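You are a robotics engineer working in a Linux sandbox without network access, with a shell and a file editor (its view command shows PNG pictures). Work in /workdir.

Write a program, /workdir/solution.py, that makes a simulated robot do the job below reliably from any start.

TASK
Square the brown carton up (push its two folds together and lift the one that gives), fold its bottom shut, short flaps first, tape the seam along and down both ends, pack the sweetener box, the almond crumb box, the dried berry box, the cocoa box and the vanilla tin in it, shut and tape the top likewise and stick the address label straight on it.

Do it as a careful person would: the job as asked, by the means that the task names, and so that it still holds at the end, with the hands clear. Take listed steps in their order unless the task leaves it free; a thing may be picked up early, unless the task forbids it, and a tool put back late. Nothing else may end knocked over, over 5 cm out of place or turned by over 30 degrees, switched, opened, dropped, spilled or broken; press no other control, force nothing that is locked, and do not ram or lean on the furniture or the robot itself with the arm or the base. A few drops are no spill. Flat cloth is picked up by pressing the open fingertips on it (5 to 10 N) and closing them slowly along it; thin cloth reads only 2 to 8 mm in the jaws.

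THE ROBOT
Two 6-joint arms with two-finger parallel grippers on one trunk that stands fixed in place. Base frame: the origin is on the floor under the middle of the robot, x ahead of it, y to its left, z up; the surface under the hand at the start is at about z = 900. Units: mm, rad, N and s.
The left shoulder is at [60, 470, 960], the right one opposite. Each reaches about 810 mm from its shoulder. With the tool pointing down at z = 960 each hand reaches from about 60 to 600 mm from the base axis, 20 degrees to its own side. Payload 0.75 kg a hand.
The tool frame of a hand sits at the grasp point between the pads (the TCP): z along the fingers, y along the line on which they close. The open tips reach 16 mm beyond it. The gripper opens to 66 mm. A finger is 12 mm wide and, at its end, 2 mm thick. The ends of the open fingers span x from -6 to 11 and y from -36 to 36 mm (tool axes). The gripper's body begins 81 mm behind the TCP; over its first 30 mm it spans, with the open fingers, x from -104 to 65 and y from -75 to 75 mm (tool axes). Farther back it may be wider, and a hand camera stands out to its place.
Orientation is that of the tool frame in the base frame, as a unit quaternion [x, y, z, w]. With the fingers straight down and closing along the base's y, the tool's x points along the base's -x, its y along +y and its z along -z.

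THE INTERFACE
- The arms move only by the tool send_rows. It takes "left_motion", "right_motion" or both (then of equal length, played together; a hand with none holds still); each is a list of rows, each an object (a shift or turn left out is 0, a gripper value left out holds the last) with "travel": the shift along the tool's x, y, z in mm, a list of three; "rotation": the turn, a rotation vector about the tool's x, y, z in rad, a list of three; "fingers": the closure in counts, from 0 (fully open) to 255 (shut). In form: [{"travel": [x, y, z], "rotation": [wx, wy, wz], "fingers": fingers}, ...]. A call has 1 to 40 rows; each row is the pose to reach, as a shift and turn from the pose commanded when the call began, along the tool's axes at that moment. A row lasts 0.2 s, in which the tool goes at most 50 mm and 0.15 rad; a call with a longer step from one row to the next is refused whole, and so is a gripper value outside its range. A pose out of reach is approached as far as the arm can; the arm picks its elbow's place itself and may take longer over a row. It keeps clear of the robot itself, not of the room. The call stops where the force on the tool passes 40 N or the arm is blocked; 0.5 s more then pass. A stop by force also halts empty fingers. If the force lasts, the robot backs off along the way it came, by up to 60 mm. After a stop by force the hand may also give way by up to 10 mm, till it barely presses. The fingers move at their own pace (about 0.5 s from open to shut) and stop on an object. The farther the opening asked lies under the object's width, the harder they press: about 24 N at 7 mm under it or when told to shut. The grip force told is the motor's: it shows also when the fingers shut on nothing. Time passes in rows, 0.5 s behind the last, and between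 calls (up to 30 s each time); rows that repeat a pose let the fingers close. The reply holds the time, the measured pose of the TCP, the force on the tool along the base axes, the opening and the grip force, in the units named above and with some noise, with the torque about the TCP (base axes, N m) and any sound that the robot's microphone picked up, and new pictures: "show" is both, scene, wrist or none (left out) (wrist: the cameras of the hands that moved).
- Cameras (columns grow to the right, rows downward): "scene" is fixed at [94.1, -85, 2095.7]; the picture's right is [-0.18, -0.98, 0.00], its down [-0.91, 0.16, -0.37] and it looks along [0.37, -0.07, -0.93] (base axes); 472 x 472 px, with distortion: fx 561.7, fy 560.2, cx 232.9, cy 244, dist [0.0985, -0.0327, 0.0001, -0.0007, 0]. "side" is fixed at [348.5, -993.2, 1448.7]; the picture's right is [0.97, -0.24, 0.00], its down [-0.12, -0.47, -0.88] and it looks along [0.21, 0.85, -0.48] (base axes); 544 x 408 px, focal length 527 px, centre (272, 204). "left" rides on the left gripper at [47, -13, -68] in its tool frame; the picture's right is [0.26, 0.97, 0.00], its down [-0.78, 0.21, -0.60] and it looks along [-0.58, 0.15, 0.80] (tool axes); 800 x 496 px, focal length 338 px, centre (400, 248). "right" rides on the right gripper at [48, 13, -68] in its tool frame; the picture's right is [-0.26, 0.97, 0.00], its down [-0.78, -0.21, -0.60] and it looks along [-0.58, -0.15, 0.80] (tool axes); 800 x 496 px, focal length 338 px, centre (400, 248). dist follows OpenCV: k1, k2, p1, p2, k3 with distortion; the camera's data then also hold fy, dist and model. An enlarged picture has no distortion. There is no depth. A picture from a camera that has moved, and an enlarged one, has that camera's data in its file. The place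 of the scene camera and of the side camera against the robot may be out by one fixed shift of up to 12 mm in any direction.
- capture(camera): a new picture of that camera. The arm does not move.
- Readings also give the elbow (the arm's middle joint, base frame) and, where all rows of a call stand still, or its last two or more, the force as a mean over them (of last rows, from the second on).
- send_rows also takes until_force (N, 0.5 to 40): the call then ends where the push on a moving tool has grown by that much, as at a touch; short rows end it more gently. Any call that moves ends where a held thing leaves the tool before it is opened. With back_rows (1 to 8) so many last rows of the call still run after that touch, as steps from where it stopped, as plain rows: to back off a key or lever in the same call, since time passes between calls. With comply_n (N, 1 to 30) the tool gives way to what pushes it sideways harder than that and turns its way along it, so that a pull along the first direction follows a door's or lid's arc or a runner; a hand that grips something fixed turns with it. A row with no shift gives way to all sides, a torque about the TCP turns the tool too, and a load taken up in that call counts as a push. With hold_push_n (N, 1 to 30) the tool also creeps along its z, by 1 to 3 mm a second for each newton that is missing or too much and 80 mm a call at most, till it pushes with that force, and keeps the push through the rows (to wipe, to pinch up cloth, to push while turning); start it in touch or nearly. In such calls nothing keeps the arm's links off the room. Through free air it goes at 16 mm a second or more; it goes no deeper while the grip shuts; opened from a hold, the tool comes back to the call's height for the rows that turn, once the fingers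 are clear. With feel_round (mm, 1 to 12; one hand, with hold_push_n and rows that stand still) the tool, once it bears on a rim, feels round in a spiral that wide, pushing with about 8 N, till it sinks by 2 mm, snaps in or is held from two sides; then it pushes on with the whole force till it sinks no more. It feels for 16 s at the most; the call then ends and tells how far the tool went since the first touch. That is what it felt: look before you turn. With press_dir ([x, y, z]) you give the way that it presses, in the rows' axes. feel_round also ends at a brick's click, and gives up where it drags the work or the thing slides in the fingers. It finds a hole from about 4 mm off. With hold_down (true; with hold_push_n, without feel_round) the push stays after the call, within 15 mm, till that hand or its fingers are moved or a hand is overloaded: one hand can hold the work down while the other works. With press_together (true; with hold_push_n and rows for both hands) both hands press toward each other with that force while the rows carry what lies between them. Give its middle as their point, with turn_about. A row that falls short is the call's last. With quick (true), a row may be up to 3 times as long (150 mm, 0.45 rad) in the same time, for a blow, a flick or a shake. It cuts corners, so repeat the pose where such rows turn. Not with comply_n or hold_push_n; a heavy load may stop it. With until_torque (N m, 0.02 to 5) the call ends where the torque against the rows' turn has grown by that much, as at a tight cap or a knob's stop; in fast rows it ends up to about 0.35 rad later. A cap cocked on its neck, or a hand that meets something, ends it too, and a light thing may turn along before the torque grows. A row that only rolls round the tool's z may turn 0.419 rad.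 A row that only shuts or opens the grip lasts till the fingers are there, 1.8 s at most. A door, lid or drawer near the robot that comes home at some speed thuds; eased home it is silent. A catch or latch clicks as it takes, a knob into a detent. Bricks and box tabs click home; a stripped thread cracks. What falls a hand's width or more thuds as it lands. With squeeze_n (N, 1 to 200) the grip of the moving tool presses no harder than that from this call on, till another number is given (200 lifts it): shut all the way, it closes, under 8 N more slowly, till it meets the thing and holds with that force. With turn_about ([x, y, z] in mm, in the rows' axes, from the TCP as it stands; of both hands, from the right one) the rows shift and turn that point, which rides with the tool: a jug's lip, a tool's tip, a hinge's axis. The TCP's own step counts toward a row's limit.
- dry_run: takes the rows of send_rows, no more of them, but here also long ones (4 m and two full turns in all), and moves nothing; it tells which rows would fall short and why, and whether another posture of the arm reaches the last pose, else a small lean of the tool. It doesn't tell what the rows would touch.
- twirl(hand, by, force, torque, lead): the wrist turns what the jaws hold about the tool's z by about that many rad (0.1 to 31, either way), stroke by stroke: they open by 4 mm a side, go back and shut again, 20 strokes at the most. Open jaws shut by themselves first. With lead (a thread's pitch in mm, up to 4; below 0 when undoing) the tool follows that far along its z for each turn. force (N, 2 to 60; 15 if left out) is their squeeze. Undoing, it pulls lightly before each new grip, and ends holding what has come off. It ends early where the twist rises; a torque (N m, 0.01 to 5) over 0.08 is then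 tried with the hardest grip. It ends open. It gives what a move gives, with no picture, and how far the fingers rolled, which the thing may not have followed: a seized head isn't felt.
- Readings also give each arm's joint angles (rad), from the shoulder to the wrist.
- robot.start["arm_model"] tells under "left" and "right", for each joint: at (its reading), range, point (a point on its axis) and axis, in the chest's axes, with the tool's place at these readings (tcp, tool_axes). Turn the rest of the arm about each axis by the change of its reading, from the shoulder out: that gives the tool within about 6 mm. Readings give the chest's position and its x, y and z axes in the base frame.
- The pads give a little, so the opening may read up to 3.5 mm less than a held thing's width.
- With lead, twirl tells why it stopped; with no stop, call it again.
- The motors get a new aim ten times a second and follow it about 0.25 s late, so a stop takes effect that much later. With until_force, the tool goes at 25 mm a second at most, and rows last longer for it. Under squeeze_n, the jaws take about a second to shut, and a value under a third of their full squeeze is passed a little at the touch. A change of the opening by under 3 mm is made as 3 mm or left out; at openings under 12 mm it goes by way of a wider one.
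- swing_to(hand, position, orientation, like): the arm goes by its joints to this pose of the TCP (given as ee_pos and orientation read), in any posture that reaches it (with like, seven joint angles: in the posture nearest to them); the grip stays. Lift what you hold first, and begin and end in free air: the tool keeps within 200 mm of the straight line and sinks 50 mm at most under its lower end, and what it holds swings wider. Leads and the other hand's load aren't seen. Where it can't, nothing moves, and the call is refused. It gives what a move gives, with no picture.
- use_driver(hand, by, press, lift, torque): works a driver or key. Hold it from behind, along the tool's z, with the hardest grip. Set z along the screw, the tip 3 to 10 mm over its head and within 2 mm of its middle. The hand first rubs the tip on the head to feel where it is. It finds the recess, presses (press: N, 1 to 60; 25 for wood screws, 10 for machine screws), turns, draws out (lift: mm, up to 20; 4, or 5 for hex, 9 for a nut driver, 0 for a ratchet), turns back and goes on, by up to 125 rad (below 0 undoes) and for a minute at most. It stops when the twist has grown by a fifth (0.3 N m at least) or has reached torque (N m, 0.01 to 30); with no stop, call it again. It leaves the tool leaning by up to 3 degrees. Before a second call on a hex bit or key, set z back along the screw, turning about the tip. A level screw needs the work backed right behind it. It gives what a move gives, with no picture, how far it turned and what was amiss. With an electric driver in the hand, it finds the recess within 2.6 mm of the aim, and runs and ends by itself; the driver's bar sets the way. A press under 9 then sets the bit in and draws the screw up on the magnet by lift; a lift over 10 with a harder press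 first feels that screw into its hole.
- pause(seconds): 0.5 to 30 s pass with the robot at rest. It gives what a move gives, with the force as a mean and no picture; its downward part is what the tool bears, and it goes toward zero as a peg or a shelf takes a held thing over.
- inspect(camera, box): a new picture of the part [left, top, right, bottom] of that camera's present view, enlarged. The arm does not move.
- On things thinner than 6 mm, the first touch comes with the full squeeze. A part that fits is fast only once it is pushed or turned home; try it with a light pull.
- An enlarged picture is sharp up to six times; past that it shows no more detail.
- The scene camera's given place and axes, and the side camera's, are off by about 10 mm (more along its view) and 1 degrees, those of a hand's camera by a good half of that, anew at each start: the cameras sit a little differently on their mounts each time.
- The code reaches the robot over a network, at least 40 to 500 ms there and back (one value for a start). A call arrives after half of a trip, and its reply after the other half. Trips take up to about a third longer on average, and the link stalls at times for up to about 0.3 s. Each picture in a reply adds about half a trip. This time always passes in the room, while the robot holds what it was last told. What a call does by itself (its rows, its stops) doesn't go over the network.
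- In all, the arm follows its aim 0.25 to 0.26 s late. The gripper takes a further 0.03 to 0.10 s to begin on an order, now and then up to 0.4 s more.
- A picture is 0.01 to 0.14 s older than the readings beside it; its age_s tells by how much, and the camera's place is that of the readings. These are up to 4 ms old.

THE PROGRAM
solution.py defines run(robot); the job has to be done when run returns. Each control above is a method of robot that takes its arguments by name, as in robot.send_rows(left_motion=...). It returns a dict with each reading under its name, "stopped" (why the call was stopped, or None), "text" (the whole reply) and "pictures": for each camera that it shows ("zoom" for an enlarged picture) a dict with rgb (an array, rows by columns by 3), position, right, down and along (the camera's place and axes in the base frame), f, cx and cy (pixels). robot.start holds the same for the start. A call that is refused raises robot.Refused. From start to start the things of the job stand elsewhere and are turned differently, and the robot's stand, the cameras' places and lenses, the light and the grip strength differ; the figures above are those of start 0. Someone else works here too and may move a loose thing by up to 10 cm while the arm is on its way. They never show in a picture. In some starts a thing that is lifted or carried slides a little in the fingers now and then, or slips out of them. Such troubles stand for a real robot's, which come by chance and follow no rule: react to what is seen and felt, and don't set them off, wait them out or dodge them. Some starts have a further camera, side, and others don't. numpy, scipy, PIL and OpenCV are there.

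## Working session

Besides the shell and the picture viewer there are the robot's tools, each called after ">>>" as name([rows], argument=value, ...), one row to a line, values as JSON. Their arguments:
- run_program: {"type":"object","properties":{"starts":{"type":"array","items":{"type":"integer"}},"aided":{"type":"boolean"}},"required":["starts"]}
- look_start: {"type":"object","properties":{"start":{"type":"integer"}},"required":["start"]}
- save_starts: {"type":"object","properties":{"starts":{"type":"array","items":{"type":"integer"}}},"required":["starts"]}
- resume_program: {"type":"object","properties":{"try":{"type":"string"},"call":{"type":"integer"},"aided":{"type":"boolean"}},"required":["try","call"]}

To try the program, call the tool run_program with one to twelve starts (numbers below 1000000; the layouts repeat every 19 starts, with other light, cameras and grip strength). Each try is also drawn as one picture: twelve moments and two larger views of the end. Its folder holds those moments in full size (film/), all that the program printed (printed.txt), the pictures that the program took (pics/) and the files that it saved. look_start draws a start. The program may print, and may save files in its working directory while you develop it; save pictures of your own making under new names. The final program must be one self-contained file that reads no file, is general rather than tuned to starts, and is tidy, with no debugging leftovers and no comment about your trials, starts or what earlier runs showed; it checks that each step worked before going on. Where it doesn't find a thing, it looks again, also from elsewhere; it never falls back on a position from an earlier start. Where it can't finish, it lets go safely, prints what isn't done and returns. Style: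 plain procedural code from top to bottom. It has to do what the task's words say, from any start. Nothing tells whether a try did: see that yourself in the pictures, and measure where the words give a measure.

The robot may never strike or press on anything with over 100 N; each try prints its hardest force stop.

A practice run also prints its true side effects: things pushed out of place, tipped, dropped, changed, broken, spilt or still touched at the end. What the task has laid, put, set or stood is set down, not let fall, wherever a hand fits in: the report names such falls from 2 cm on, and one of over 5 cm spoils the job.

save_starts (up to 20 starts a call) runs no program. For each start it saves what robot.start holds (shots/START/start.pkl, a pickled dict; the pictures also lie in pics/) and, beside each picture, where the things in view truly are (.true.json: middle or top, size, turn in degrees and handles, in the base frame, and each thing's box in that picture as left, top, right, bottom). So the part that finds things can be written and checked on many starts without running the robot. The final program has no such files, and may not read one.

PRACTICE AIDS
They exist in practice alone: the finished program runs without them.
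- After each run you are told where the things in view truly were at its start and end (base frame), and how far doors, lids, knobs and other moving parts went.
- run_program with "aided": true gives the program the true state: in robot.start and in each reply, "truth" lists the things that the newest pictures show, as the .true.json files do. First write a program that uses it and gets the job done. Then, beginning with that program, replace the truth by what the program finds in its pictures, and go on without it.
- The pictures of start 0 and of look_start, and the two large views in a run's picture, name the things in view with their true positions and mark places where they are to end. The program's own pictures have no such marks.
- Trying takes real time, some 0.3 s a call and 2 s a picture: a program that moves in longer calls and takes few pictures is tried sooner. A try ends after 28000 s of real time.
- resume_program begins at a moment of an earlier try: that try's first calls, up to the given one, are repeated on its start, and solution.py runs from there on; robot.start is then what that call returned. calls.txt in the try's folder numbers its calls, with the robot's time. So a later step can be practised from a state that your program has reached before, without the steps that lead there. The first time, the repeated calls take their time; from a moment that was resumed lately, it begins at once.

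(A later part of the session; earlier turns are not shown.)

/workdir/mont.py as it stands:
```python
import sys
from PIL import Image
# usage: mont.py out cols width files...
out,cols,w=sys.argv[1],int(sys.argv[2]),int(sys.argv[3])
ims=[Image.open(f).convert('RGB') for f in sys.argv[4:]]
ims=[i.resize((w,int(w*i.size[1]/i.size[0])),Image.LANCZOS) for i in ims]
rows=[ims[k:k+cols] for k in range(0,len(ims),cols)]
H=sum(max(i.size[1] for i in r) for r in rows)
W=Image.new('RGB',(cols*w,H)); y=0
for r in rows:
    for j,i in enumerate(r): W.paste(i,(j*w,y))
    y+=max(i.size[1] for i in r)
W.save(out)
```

```bash
cd /workdir; for s in 0 10; do echo == $s; cat runs/063_start$s/log.txt | cut -c1-170 | head -75; done
```

```text
== 0
   no calibration pose left 0 140
CKPT survey 24 t 37.3
shove drag [ 501.9 -133.8  900. ] [475.  -76.5 900. ] 6.468401979537342
48 press l [ 399. -170.  913.] lag [-0.7 -0.9  4. ] rot 0.8 F [ 4 -7 17] w 0.0
48 table -2.3 r [ 382. -316.  926.] lag [ 1.3 -0.5  4.9] rot 0.6 F [ 0 -2  6] w 65.5
    48  C[ 487 -179  902] y-82 t0 Bw=178 Lw=2 Rw=2
49 in r [ 428. -272.  931.] lag [ 0.4 -5.3 -4.6] rot 0.7 F [-7 -8 -1] w 66.0
    49  C[ 493 -172  902] y-79 t0 Bb=-8 Bw=178 Lw=2 Rw=2
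50 pinch r [ 427. -270.  929.] lag [-0.5 -3.1 -7. ] rot 1.1 F [-5 -3  0] w 2.7
    50  C[ 494 -170  902] y-78 t0 Bb=-33 Bw=178 Lw=2 Rw=2
CKPT pinch 53 t 86.1
    54 placed C[ 498 -203  904] y-90 t1 Bb=-25 Bw=178 Lw=2 Rw=2
60 stop l [ 471. -123.  915.] lag [ 1.5 -1.3  5.9] rot 1.0 F [-2  2 12] w 0.0
    60  C[ 498 -206  902] y-90 t0 Bb=-27 Bw=177 Lw=3 Rw=3
61 arc45 r [ 409. -248. 1021.] lag [-0.3 -1.4 -5.4] rot 0.7 F [-1 -4 -8] w 2.7
61  l [ 472. -121.  921.] lag [ 2.2  1.4 12.2] rot 0.9 F [-4  4 19] w 0.0
    61  C[ 496 -209  909] y-91 t4 Bb=-29 Bw=141 Lw=39
63 arc r [ 416. -156. 1068.] lag [ 7.  -7.2  2. ] rot 1.4 F [-2 -8 -1] w 2.7
63  l [ 482. -111.  907.] lag [11.7 10.8 -1.7] rot 1.2 F [ 1  1 14] w 0.0
    63  C[ 494 -217  909] y-94 t3 Bb=-26 Bw=97 Lb=3 Lw=83
CKPT open 66 t 119.9
    67 leaning C[ 505 -220 1022] y-89 t57 Bb=-9 Bw=135 Lw=45 Rw=45
69 over r [417. -96. 988.] lag [-1.3  4.7 10.4] rot 1.9 F [-1 -2  6] w 3.7
    69  C[ 515 -271  924] y-87 t12 Bb=-5 Bw=45 Lw=135
    70 hang C[ 509 -287  955] y-87 t2 Bb=-8 Bw=92 Lw=88
CKPT crease 70 t 142.5
    71 up C[ 335 -272 1034] y-51 t61 Bb=-12 Bw=92 Lw=88
73 stood r [ 408. -126. 1113.] lag [ 0.3 -0.7  6.3] rot 0.9 F [ 6  6 10] w 2.6
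    73  C[ 337 -267 1021] y-51 t89 Bb=6 Bw=92 Lw=88
    76 free C[ 339 -269 1021] y-49 t90 Bb=-2 Bw=90 Lw=90 Rw=90
    carton [ 394.5 -219.5] psi 41.2 shear 0.5
    carton [ 435.5 -184. ] psi 39.1 shear -4.8
CKPT stand 88 t 181.4
    carton [ 435.5 -184. ] psi 39.1 shear -4.8
94 bent r [ 408. -121. 1108.] lag [ 0.3 -1.7  9.4] rot 1.8 F [0 0 8] w 2.6
    94  C[ 388 -228 1024] y-44 t90 Bb=-2 Bw=94 Lb=50 Lw=86 Rw=86
    97 free C[ 390 -228 1021] y-44 t90 Bb=-2 Bw=94 Lb=26 Lw=86 Rw=86
    carton [ 445. -178.] psi 46.1 shear -3.9
107 bent r [ 510. -210. 1099.] lag [ 1.1 -0.9 -0.4] rot 0.2 F [7 6 1] w 2.6
    107  C[ 387 -226 1036] y-47 t96 Bb=-2 Bw=92 Lb=26 Lw=88 Rb=50 Rw=88
    110 free C[ 366 -254 1021] y-46 t90 Bb=-2 Bw=91 Lb=26 Lw=89 Rb=27 Rw=89
    carton [ 420. -203.] psi 44.2 shear -0.9
    117 ready C[ 366 -254 1021] y-46 t90 Bb=-2 Bw=91 Lb=26 Lw=89 Rb=27 Rw=89
    118 80 C[ 362 -253 1021] y-46 t90 Bb=-4 Bw=93 Lb=64 Lw=87 Rb=77 Rw=87
119 in l [ 389. -146. 1069.] lag [-1.4 -2.7  9.7] rot 1.2 F [  6 -16   8] w 0.0
    120 130 C[ 363 -252 1021] y-46 t90 Bb=-4 Bw=93 Lb=94 Lw=87 Rb=127 Rw=87
  STOP 121 stopped in row 8 (right hand): the held thing left the tool; the commanded pose is now the measured one
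123 squeezed r [ 501. -259. 1035.] lag [ 2.4 -1.9  5.9] rot 0.8 F [0 0 0] w 20.2
    123  C[ 367 -255 1021] y-45 t90 Bb=-4 Bw=90 Lb=90 Lw=90 Rb=154 Rw=90
    125 free C[ 368 -255 1021] y-45 t90 Bb=-4 Bw=90 Lb=89 Lw=90 Rb=94
    carton [ 422.  -203.5] psi 45.2 shear -0.5
    136 130 C[ 368 -255 1022] y-45 t90 Bb=-4 Bw=91 Lb=116 Lw=89 Rb=93
  STOP 137 stopped in row 8 (right hand): the held thing left the tool; the commanded pose is now the measured one
139 squeezed r [ 368. -120. 1037.] lag [-0.3  4.   7.6] rot 1.6 F [-1  2  6] w 20.9
    139  C[ 371 -257 1021] y-45 t90 Bb=-4 Bw=92 Lb=151 Lw=88 Rb=93
    141 free C[ 364 -247 1021] y-44 t90 Bb=-4 Bw=92 Lb=91 Lw=88 Rb=93 Rw=88
CKPT short 142 t 314.2
    carton [ 417. -195.] psi 46.1 shear -1.7
149 shut l [ 381. -135. 1078.] lag [ 1.2 -1.4  9. ] rot 0.9 F [ 5 -9  8] w 0.0
149  r [ 354. -159. 1076.] lag [-0.3  0.2  7. ] rot 0.6 F [-1 -3  4] w 0.0
    149  C[ 407 -214 1023] y-48 t91 Bb=32 Bw=93 Fb=2 Ft=4 Lb=91 Lt=2 Lw=87 Rb=93
151 held l [ 381. -132. 1066.] lag [ 1.   1.9 -3.3] rot 1.2 F [0 5 3] w 0.0
151  r [ 353. -159. 1074.] lag [-2.1  0.9  4.7] rot 0.7 F [-4 -5  8] w 0.0
    151  C[ 405 -214 1022] y-48 t90 Bb=32 Bw=93 Fb=2 Ft=4 Lb=119 Lt=2 Lw=87 Rb=93
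    152 gable C[ 405 -215 1021] y-49 t90 Bb=32 Bw=93 Fb=2 Ft=4 Lb=93 Lt=2 Lw=87 Rb=93
CKPT long 154 t 347.2
166 gun r [ 473. -593.  906.] lag [-1.4 -1.3 -1.6] rot 0.2 F [-1  1  0] w 23.1
     red tape gun [518.0, -569.0, 929.0] -6.0 0 [[423.0, -576.0, 929.0]]
167 lifted r [ 475. -593. 1059.] lag [-0.5 -1.3  2.5] rot 0.7 F [ 2  0 -9] w 21.9
     red tape gun [516.0, -571.0, 1076.0] -2.0 4 [[422.0, -586.0, 1082.0]]
    carton [ 463.  -168.5] psi 41.0 shear -2.3
171 hover r [ 647. -356. 1187.] lag [ 3.7  2.9 20.8] rot 2.9 F [-5  0 -2] w 21.8
       true roller [  28.4 -150.8  100.3] read [  30.1 -149.8  115.1]
182 seam l [ 401. -123. 1074.] lag [-16.2  -7.6  -0.3] rot 1.5 F [  0 -10  18] w 31.3
    182  C[ 423 -219 1025] y-50 t90 Bb=91 Bw=88 Lb=106 Lt=2 Lw=92 Rb=94
== 10
CKPT survey 26 t 38.1
38 press l [ 384. -137.  917.] lag [ 1.3 -2.5  8. ] rot 1.0 F [-2  6 15] w 0.0
38 table 1.7 r [ 329. -289.  930.] lag [-0.1  3.6  9. ] rot 1.3 F [-12  -5  22] w 64.3
    38  C[ 418 -150  902] y-79 t0 Bw=178 Lw=2
39 in r [ 369. -244.  934.] lag [-1.6 -4.2 -5.2] rot 1.1 F [ 1  5 -3] w 66.0
    39  C[ 425 -144  902] y-74 t0 Bb=-11 Bw=178 Lw=2
40 pinch r [ 367. -242.  933.] lag [-4.1 -2.7 -7.1] rot 1.5 F [1 3 0] w 3.8
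    40  C[ 427 -142  902] y-73 t0 Bb=-33 Bw=178 Lw=2
CKPT pinch 43 t 69.2
    44 placed C[ 451 -157  905] y-89 t2 Bb=-28 Bw=178 Lw=2 Rw=2
50 stop l [418. -73. 913.] lag [-2.  -0.9  4.5] rot 0.5 F [ 2 -2 17] w 0.0
    50  C[ 451 -159  902] y-89 t0 Bb=-29 Bw=178 Lw=2 Rw=2
51 arc45 r [ 363. -202. 1026.] lag [ 1.6 -5.2 -3.8] rot 1.3 F [ -5 -11  -5] w 3.6
51  l [419. -70. 916.] lag [-1.   2.4  6.9] rot 0.6 F [ 0  6 21] w 0.0
    51  C[ 449 -161  903] y-90 t1 Bb=-32 Bw=140 Lw=40
53 arc r [ 371. -112. 1074.] lag [ 10.1 -12.8   4.3] rot 2.4 F [ -4 -13   0] w 3.1
53  l [432. -59. 906.] lag [12.2 13.  -2.5] rot 1.7 F [ 1  7 14] w 0.0
    53  C[ 455 -164  902] y-95 t0 Bb=-30 Bw=99 Lw=81
CKPT open 56 t 101.2
    57 leaning C[ 460 -161  990] y-88 t51 Bb=-13 Bw=138 Lw=42 Rw=42
59 over r [366. -40. 995.] lag [-2.   6.8 17.6] rot 3.1 F [-1 -2  9] w 5.8
    59  C[ 463 -237  930] y-91 t15 Bb=-7 Bw=45 Lw=135
    60 hang C[ 459 -239  934] y-92 t4 Bb=-11 Bw=90 Lw=90
CKPT crease 60 t 123.5
    61 up C[ 298 -235 1029] y-50 t61 Bb=-13 Bw=90 Lw=90
64 stood r [ 380.  -96. 1111.] lag [ 1.1 -1.9  9. ] rot 1.2 F [ 8  9 14] w 2.4
    64  C[ 297 -225 1021] y-50 t90 Bb=7 Bw=96 Lw=84 Rw=84
    67 free C[ 296 -226 1021] y-49 t90 Bw=93 Lw=87 Rw=87
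    carton [ 354.5 -180. ] psi 41.0 shear -2.9
    carton [ 383.  -174.5] psi 40.3 shear -5.4
CKPT stand 82 t 163.2
    carton [ 383.  -174.5] psi 40.3 shear -5.4
91 bent r [ 356. -111. 1099.] lag [ 2.7 -0.8  0.1] rot 0.6 F [1 2 3] w 2.4
    91  C[ 331 -216 1026] y-48 t90 Bw=94 Lb=49 Lw=86 Rw=86
    94 free C[ 324 -213 1021] y-48 t90 Bw=95 Lb=26 Lw=85 Rw=85
    carton [ 383.5 -168.5] psi 42.0 shear -5.2
104 bent r [ 442. -200. 1105.] lag [-0.7  1.3  5.8] rot 1.2 F [1 2 7] w 2.4
    104  C[ 320 -215 1021] y-47 t90 Bw=94 Lb=26 Lw=86 Rb=48 Rw=86
    107 free C[ 319 -216 1021] y-48 t90 Bw=94 Lb=26 Lw=86 Rb=25 Rw=86
    carton [ 378. -171.] psi 41.6 shear -4.3
    115 ready C[ 319 -216 1021] y-48 t90 Bw=94 Lb=26 Lw=86 Rb=25 Rw=86
    116 80 C[ 320 -220 1021] y-49 t90 Bb=-6 Bw=95 Fb=-3 Lb=59 Lw=85 Rb=70 Rw=85
117 in l [ 355. -112. 1084.] lag [ 0.3 -2.  24.5] rot 2.8 F [ 0 -4 11] w 0.0
    118 130 C[ 324 -220 1021] y-49 t90 Bb=-5 Bw=93 Fb=-2 Lb=90 Lw=87 Rb=116 Rw=87
  STOP 119 stopped in row 8 (right hand): the held thing left the tool; the commanded pose is now the measured one
121 squeezed r [ 461. -230. 1039.] lag [ 2.3 -2.5  9.8] rot 1.5 F [ 2 -1  1] w 20.4
    121  C[ 321 -218 1022] y-49 t90 Bb=-5 Bw=93 Lb=91 Lw=87 Rb=149 Rw=87
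    123 free C[ 321 -218 1021] y-49 t90 Bb=-5 Bw=93 Lb=91 Lw=87 Rb=93
    carton [ 379.5 -172.5] psi 41.2 shear -2.2
    134 130 C[ 319 -216 1023] y-49 t90 Bb=-5 Bw=93 Lb=118 Lw=87 Rb=89
  STOP 135 stopped in row 8 (right hand): the held thing left the tool; the commanded pose is now the measured one
137 squeezed r [ 328.  -87. 1038.] lag [0.9 3.5 8.4] rot 1.6 F [-1  0  6] w 21.4
    137  C[ 320 -218 1021] y-51 t90 Bb=-5 Bw=93 Lb=149 Lw=87 Rb=89
    139 free C[ 313 -210 1021] y-51 t90 Bb=-5 Bw=93 Lb=86 Lw=87 Rb=89 Rw=87
CKPT short 140 t 296.4
    carton [ 372.5 -165.5] psi 39.3 shear -2.5
145 shut l [ 371.  -84. 1084.] lag [28.8 15.3 14.9] rot 3.5 F [3 3 6] w 0.0
145  r [ 313. -120. 1080.] lag [-1.6  1.9 11.2] rot 1.6 F [-2  0  7] w 0.0
    145  C[ 331 -231 1021] y-40 t90 Bb=14 Bt=-3 Bw=93 Fb=87 Lb=90 Lw=87 Rb=89
147 held l [ 342.  -95. 1048.] lag [  0.1   4.3 -22. ] rot 3.0 F [-1  3  0] w 0.0
147  r [ 314. -123. 1070.] lag [-0.7 -0.3  0.8] rot 0.4 F [1 1 6] w 0.0
    147  C[ 329 -257 1021] y-30 t90 Bb=4 Bt=-2 Bw=93 Fb=79 Lb=96 Lw=87 Rb=89
    148 gable C[ 330 -257 1021] y-30 t90 Bb=4 Bw=93 Fb=42 Lb=89 Lw=87 Rb=89
CKPT long 150 t 326.2
159 gun r [ 420. -536.  907.] lag [-0.1  1.3 -1. ] rot 0.9 F [0 0 0] w 22.3
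     red tape gun [462.0, -519.0, 929.0] 2.0 0 [[369.0, -539.0, 929.0]]
160 lifted r [ 420. -539. 1058.] lag [-0.4 -1.9  1.1] rot 1.0 F [  1   0 -11] w 21.8
     red tape gun [461.0, -523.0, 1076.0] 0.0 6 [[368.0, -540.0, 1082.0]]
    carton [ 370.5 -194. ] psi 59.7 shear -2.5
164 hover r [ 613. -303. 1181.] lag [ 0.7  2.5 15.3] rot 2.0 F [-18   0 -13] w 21.8
       true roller [  55.8 -152.9  126.1] read [  45.8 -155.8  111. ]
175 seam l [ 316. -157. 1055.] lag [  0.8   2.1 -19.5] rot 2.4 F [ 1 -7 11] w 31.7
    175  C[ 307 -289 1027] y-31 t87 Bb=3 Bw=90 Fb=42 Lb=123 Lw=90
CKPT hoverbottom 175 t 368.2
   roll [ -55.8 -120.5  123. ] 30 lag [-6.  11.8 -4.6] w 21.8
```

```bash
cd /workdir; for s in 1 6; do echo == $s; cat runs/063_start$s/log.txt | cut -c1-170; done
```

```text
== 1
   no calibration pose left 0 140
CKPT survey 24 t 35.9
35 press l [ 405. -167.  914.] lag [4.2 1.2 5. ] rot 0.6 F [-3  5 15] w 0.0
35 table 4.3 r [ 308. -319.  932.] lag [-0.8  0.3  6.5] rot 0.7 F [-12  -4  24] w 64.3
    35  C[ 464 -245  902] y-109 t0 Bw=178 Lw=2
36 in r [ 369. -300.  938.] lag [-3.4 -4.2 -3.9] rot 0.9 F [-7 -8 -1] w 65.9
    36  C[ 476 -237  902] y-104 t0 Bb=-6 Bw=178 Lw=2
37 pinch r [ 371. -298.  940.] lag [-1.5 -1.5 -2.6] rot 0.9 F [-5 -5  0] w 3.8
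    37  C[ 482 -232  902] y-101 t0 Bb=-29 Bw=178 Lw=2
CKPT pinch 40 t 65.2
    41 placed C[ 452 -257  906] y-89 t2 Bb=-24 Bw=178 Lw=2
46 stop l [ 390. -174.  913.] lag [ 0.1 -1.6  3.9] rot 0.6 F [ 3 -5 14] w 0.0
    46  C[ 450 -258  902] y-89 t0 Bb=-24 Bw=178 Lw=2
47 arc45 r [ 356. -317. 1029.] lag [  2.7 -12.2  -3.4] rot 2.5 F [ -4 -13  -3] w 3.8
47  l [ 393. -171.  920.] lag [ 3.3  0.9 10.6] rot 1.0 F [-2  5 20] w 0.0
    47  C[ 450 -261  908] y-90 t3 Bb=-32 Bw=146 Lb=2 Lw=34
49 arc r [ 360. -213. 1078.] lag [ 6.7 -6.5  6.2] rot 2.0 F [ 0 -7  1] w 3.8
49  l [ 399. -164.  906.] lag [ 8.8  7.6 -3.5] rot 1.8 F [-3  8 14] w 0.0
    49  C[ 458 -269  902] y-91 t0 Bb=-25 Bw=91 Lb=8 Lw=89
CKPT open 52 t 97.9
    53 leaning C[ 467 -212  984] y-77 t50 Bb=-17 Bw=151 Ft=2 Lw=29
55 over r [ 365. -137. 1014.] lag [-2.9 15.5 36.8] rot 5.8 F [ 0  0 22] w 11.8
    55  C[ 478 -235  904] y-87 t3 Bb=28 Bw=74 Fb=3 Lb=-6 Lw=106
    56 hang C[ 436 -265  943] y-87 t16 Bb=4 Bw=118 Lw=62
CKPT crease 56 t 120.4
    57 up C[ 263 -217 1053] y-53 t76 Bb=4 Bw=116 Lw=64
59 stood r [ 400. -144. 1137.] lag [-2.7 -1.7 29.8] rot 4.2 F [ 4  6 23] w 2.6
    59  C[ 289 -199 1036] y-53 t92 Bb=14 Bt=7 Bw=118 Lw=62 Rb=-4
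    62 free C[ 266 -198 1021] y-54 t84 Bb=5 Bt=2 Bw=118 Lw=62
    carton [ 339. -187.] psi 35.5 shear -26.9
    carton [ 375. -230.] psi 37.0 shear -26.1
CKPT stand 74 t 159.4
    carton [ 375. -230.] psi 37.0 shear -26.1
83 bent r [ 344. -160. 1128.] lag [-5.2  2.7 29.4] rot 4.4 F [-5 -1 27] w 18.2
    83  C[ 363 -234 1026] y-16 t83 Bb=6 Bw=129 Fb=-19 Ft=-26 Lb=5 Lw=51 Rb=-2
    86 free C[ 360 -239 1020] y-17 t89 Bb=6 Bw=127 Fb=-7 Lw=53 Rw=53
    carton [ 419.  -194.5] psi 72.2 shear -35.1
94 bent r [ 497. -208. 1128.] lag [  8.7 -11.5  29.4] rot 4.3 F [ 6  0 17] w 17.0
    94  C[ 356 -289 1020] y-2 t90 Bb=4 Bt=4 Bw=109 Fb=-7 Rw=71
    97 free C[ 366 -290 1020] y1 t90 Bb=4 Bw=109 Fb=-7 Lw=71 Rw=71
    carton [ 389.  -219.5] psi -89.7 shear -18.3
  REACH left [ 566.3 -239.4 1175.5] [-79.9  -0.4 -60.2] 1040 from [-0.6 -0.7  1.8  0.   1.8 -0.1] to None
FAILED long the left hand cannot reach [ 566. -239. 1176.]
== 6
   no calibration pose right 2 170
CKPT survey 24 t 39.2
shove drag [421.9  29.6 900. ] [472.1 -71.6 900. ] -5.531598020462657
50 press l [ 418. -149.  920.] lag [ 1.2 -2.6 11.1] rot 1.6 F [ 0  0 17] w 0.0
50 table -2.3 r [ 334. -289.  926.] lag [2.1 0.5 4.9] rot 0.8 F [-4 -2 11] w 64.6
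    50  C[ 453 -169  902] y-89 t0 Bw=178 Lw=2
51 in r [ 384. -249.  933.] lag [-0.2 -2.1 -3. ] rot 0.8 F [-5 -8 -3] w 66.1
    51  C[ 461 -162  902] y-85 t0 Bb=-6 Bw=178 Lw=2
52 pinch r [ 382. -246.  932.] lag [-1.7  0.7 -3.2] rot 0.6 F [-5 -4  0] w 2.9
    52  C[ 463 -160  902] y-84 t0 Bb=-30 Bw=178 Lw=2
CKPT pinch 55 t 94.8
    56 placed C[452 -94 906] y-91 t2 Bb=-22 Bw=178 Lw=2 Rw=2
62 stop l [420.  -8. 917.] lag [-0.1 -2.9  8.5] rot 1.0 F [ 1  0 18] w 0.0
    62  C[451 -95 902] y-91 t0 Bb=-25 Bw=178 Lw=2
63 arc45 r [ 362. -133. 1016.] lag [  2.5  -6.6 -10.1] rot 1.7 F [ -1 -12  -8] w 3.2
63  l [422.  -6. 926.] lag [ 2.4 -1.4 17.5] rot 1.7 F [-5  8 26] w 0.0
    63  C[ 451 -100  907] y-93 t3 Bb=-29 Bw=142 Lw=38
65 arc r [ 372.  -44. 1064.] lag [ 13.2 -14.9  -1.9] rot 2.9 F [ -3 -17  -4] w 3.6
65  l [435.   8. 911.] lag [15.4 12.7  1.6] rot 1.1 F [-1  9 14] w 0.0
    65  C[ 430 -109  924] y-109 t11 Bb=-22 Bw=117 Ft=4 Lw=63
CKPT open 68 t 129.8
    69 leaning C[ 463  -64 1076] y-122 t53 Bb=-8 Bw=144 Lw=36 Rw=36
71 over r [ 387.   41. 1013.] lag [18.8 -9.7 35.5] rot 4.5 F [ 1 -7 14] w 10.3
    71  C[458 -31 907] y-108 t5 Bb=16 Bw=102 Fb=5 Lb=2 Lw=78
    72 hang C[435 -84 978] y-107 t8 Bw=127 Lb=2 Lw=53 Rw=53
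CKPT crease 72 t 152.9
    73 up C[ 310 -201 1059] y-61 t72 Bw=134 Lw=46 Rw=46
75 stood r [ 381.  -97. 1113.] lag [ 2.8 -2.3  5.5] rot 1.1 F [10 10 12] w 3.6
    75  C[ 306 -212 1046] y-53 t101 Bb=15 Bw=120 Lt=4 Lw=60 Rb=-5 Rw=60
    78 free C[ 307 -169 1021] y-35 t90 Bw=140 Lw=40 Rw=40
    carton [ 380.5 -160.5] psi 53.8 shear -47.2
    carton [ 368. -165.] psi 40.4 shear -46.7
CKPT stand 91 t 193.8
    carton [ 368. -165.] psi 40.4 shear -46.7
100 bent r [ 319.  -88. 1153.] lag [-18.5  13.5  53.7] rot 7.7 F [-3  3 35] w 0.0
    100  C[ 290 -147 1023] y-50 t91 Bw=137 Fb=-11 Lb=16 Lt=2 Lw=43 Rw=43
    103 free C[ 300 -179 1021] y-57 t90 Bw=131 Fb=-2 Lb=6 Lw=49 Rw=49
    carton [ 373.5 -188.5] psi 32.0 shear -39.3
    111 free C[ 295 -181 1021] y-57 t90 Bb=-2 Bw=131 Fb=-2 Lb=6 Rw=49
    carton [ 368. -190.] psi 29.0 shear -36.0
119 bent r [ 421. -235. 1110.] lag [-1.8  2.4 10.6] rot 1.9 F [ 1  2 12] w 4.3
    119  C[ 248 -275 1031] y-13 t98 Bb=-33 Bt=-15 Bw=144 Fb=-2 Lb=4 Rb=33 Rw=36
    122 free C[ 277 -315 1021] y0 t90 Bb=-16 Bw=139 Fb=-2 Lb=4 Lw=41 Rb=16 Rw=41
    carton [ 332.5 -266. ] psi 88.9 shear -47.5
    129 ready C[ 279 -314 1021] y2 t90 Bb=-16 Bw=139 Fb=-2 Lb=4 Lw=41 Rb=18 Rw=41
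    130 80 C[ 279 -314 1021] y24 t90 Bb=-21 Bw=149 Fb=-6 Lb=9 Lw=31 Rb=25 Rw=31
131 in l [ 264. -246. 1075.] lag [-8.9 -0.7 15.1] rot 1.8 F [-1 -3  4] w 0.0
    132 130 C[ 280 -320 1022] y30 t90 Bb=-18 Bw=151 Fb=-4 Lb=6 Lw=29 Rb=20 Rw=29
134 squeezed r [ 432. -247. 1050.] lag [ 2.7  3.9 20.8] rot 3.4 F [ 8  2 21] w 20.5
    134  C[ 281 -323 1021] y30 t90 Bb=-25 Bw=150 Fb=-3 Lb=5 Lw=30 Rb=28 Rw=30
    136 free C[ 290 -324 1021] y30 t90 Bb=-16 Bw=149 Fb=-3 Lb=5 Lw=31 Rb=17 Rw=31
    carton [ 324.5 -259. ] psi -60.7 shear -57.3
    146 130 C[ 341 -239 1048] y-26 t89 Bb=-16 Bw=93 Fb=-10 Lb=5 Rb=116 Rw=87
148 squeezed r [ 422. -232. 1041.] lag [ 5.5  0.3 12. ] rot 2.7 F [ 6  3 12] w 22.3
    148  C[ 321 -255 1047] y-25 t89 Bb=-16 Bt=-2 Bw=94 Ft=6 Rb=132 Rw=86
    150 free C[ 335 -248 1021] y-26 t90 Bb=-16 Bw=94 Lb=5 Lw=86 Rb=131 Rw=86
CKPT short 151 t 346.4
    carton [ 371. -183.] psi 64.4 shear -3.4
  STOP 158 stopped in row 15 (left hand): the arm was blocked (hand on something outside); the commanded pose is now the measured one
  STOP 159 stopped in row 7 (left hand): the arm was blocked; the commanded pose is now the measured one
  STOP 160 stopped in row 7 (left hand): the arm was blocked; the commanded pose is now the measured one
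  STOP 161 stopped in row 7 (left hand): the arm was blocked; the commanded pose is now the measured one
FAILED long the arm was stopped
```

```bash
cd /workdir; ls runs/063_start1/film runs/063_start1/*.pkl | tr '\n' ' '; sed -n 44,60p runs/063_start1/calls.txt; rm -f pics/m.png; python3 mont.py pics/m.png 3 600 $(ls runs/063_start1/film/*.png | sed -n '5,8p') $(ls runs/063_start6/film/*.png | sed -n '4,5p')
```

```text
runs/063_start1/ck_crease.pkl runs/063_start1/ck_open.pkl runs/063_start1/ck_pinch.pkl runs/063_start1/ck_stand.pkl runs/063_start1/ck_survey.pkl runs/063_start1/v_002_all.pkl runs/063_start1/v_003_board.pkl runs/063_start1/v_004_gun.pkl runs/063_start1/v_005_label.pkl runs/063_start1/v_006_bg0.pkl runs/063_start1/v_007_bg1.pkl runs/063_start1/v_008_bg2.pkl runs/063_start1/v_010_tip.pkl runs/063_start1/v_012_tip.pkl runs/063_start1/v_014_tip.pkl runs/063_start1/v_016_tip.pkl runs/063_start1/v_018_tip.pkl runs/063_start1/v_021_tip.pkl runs/063_start1/v_023_tip.pkl runs/063_start1/v_025_flat.pkl runs/063_start1/v_040_flat.pkl runs/063_start1/v_064_carton.pkl runs/063_start1/v_074_carton.pkl runs/063_start1/v_075_carton.pkl runs/063_start1/v_088_carton.pkl runs/063_start1/v_099_carton.pkl  runs/063_start1/film: 00_0s.png 01_10s.png 02_29s.png 03_43s.png 04_65s.png 05_78s.png 06_98s.png 07_116s.png 08_139s.png 09_159s.png 10_191s.png 11_212s.png 44 70.9 s send_rows
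45 71.8 s send_rows
46 74.2 s send_rows
47 78.2 s send_rows
48 81.8 s send_rows
49 86.4 s pause
50 88.2 s send_rows
51 91.7 s send_rows
52 97.9 s send_rows
53 101.1 s send_rows
54 107.2 s send_rows
55 115.8 s pause
56 120.4 s send_rows
57 124.4 s send_rows
58 127.9 s send_rows
59 128.7 s send_rows
60 131.1 s send_rows
```

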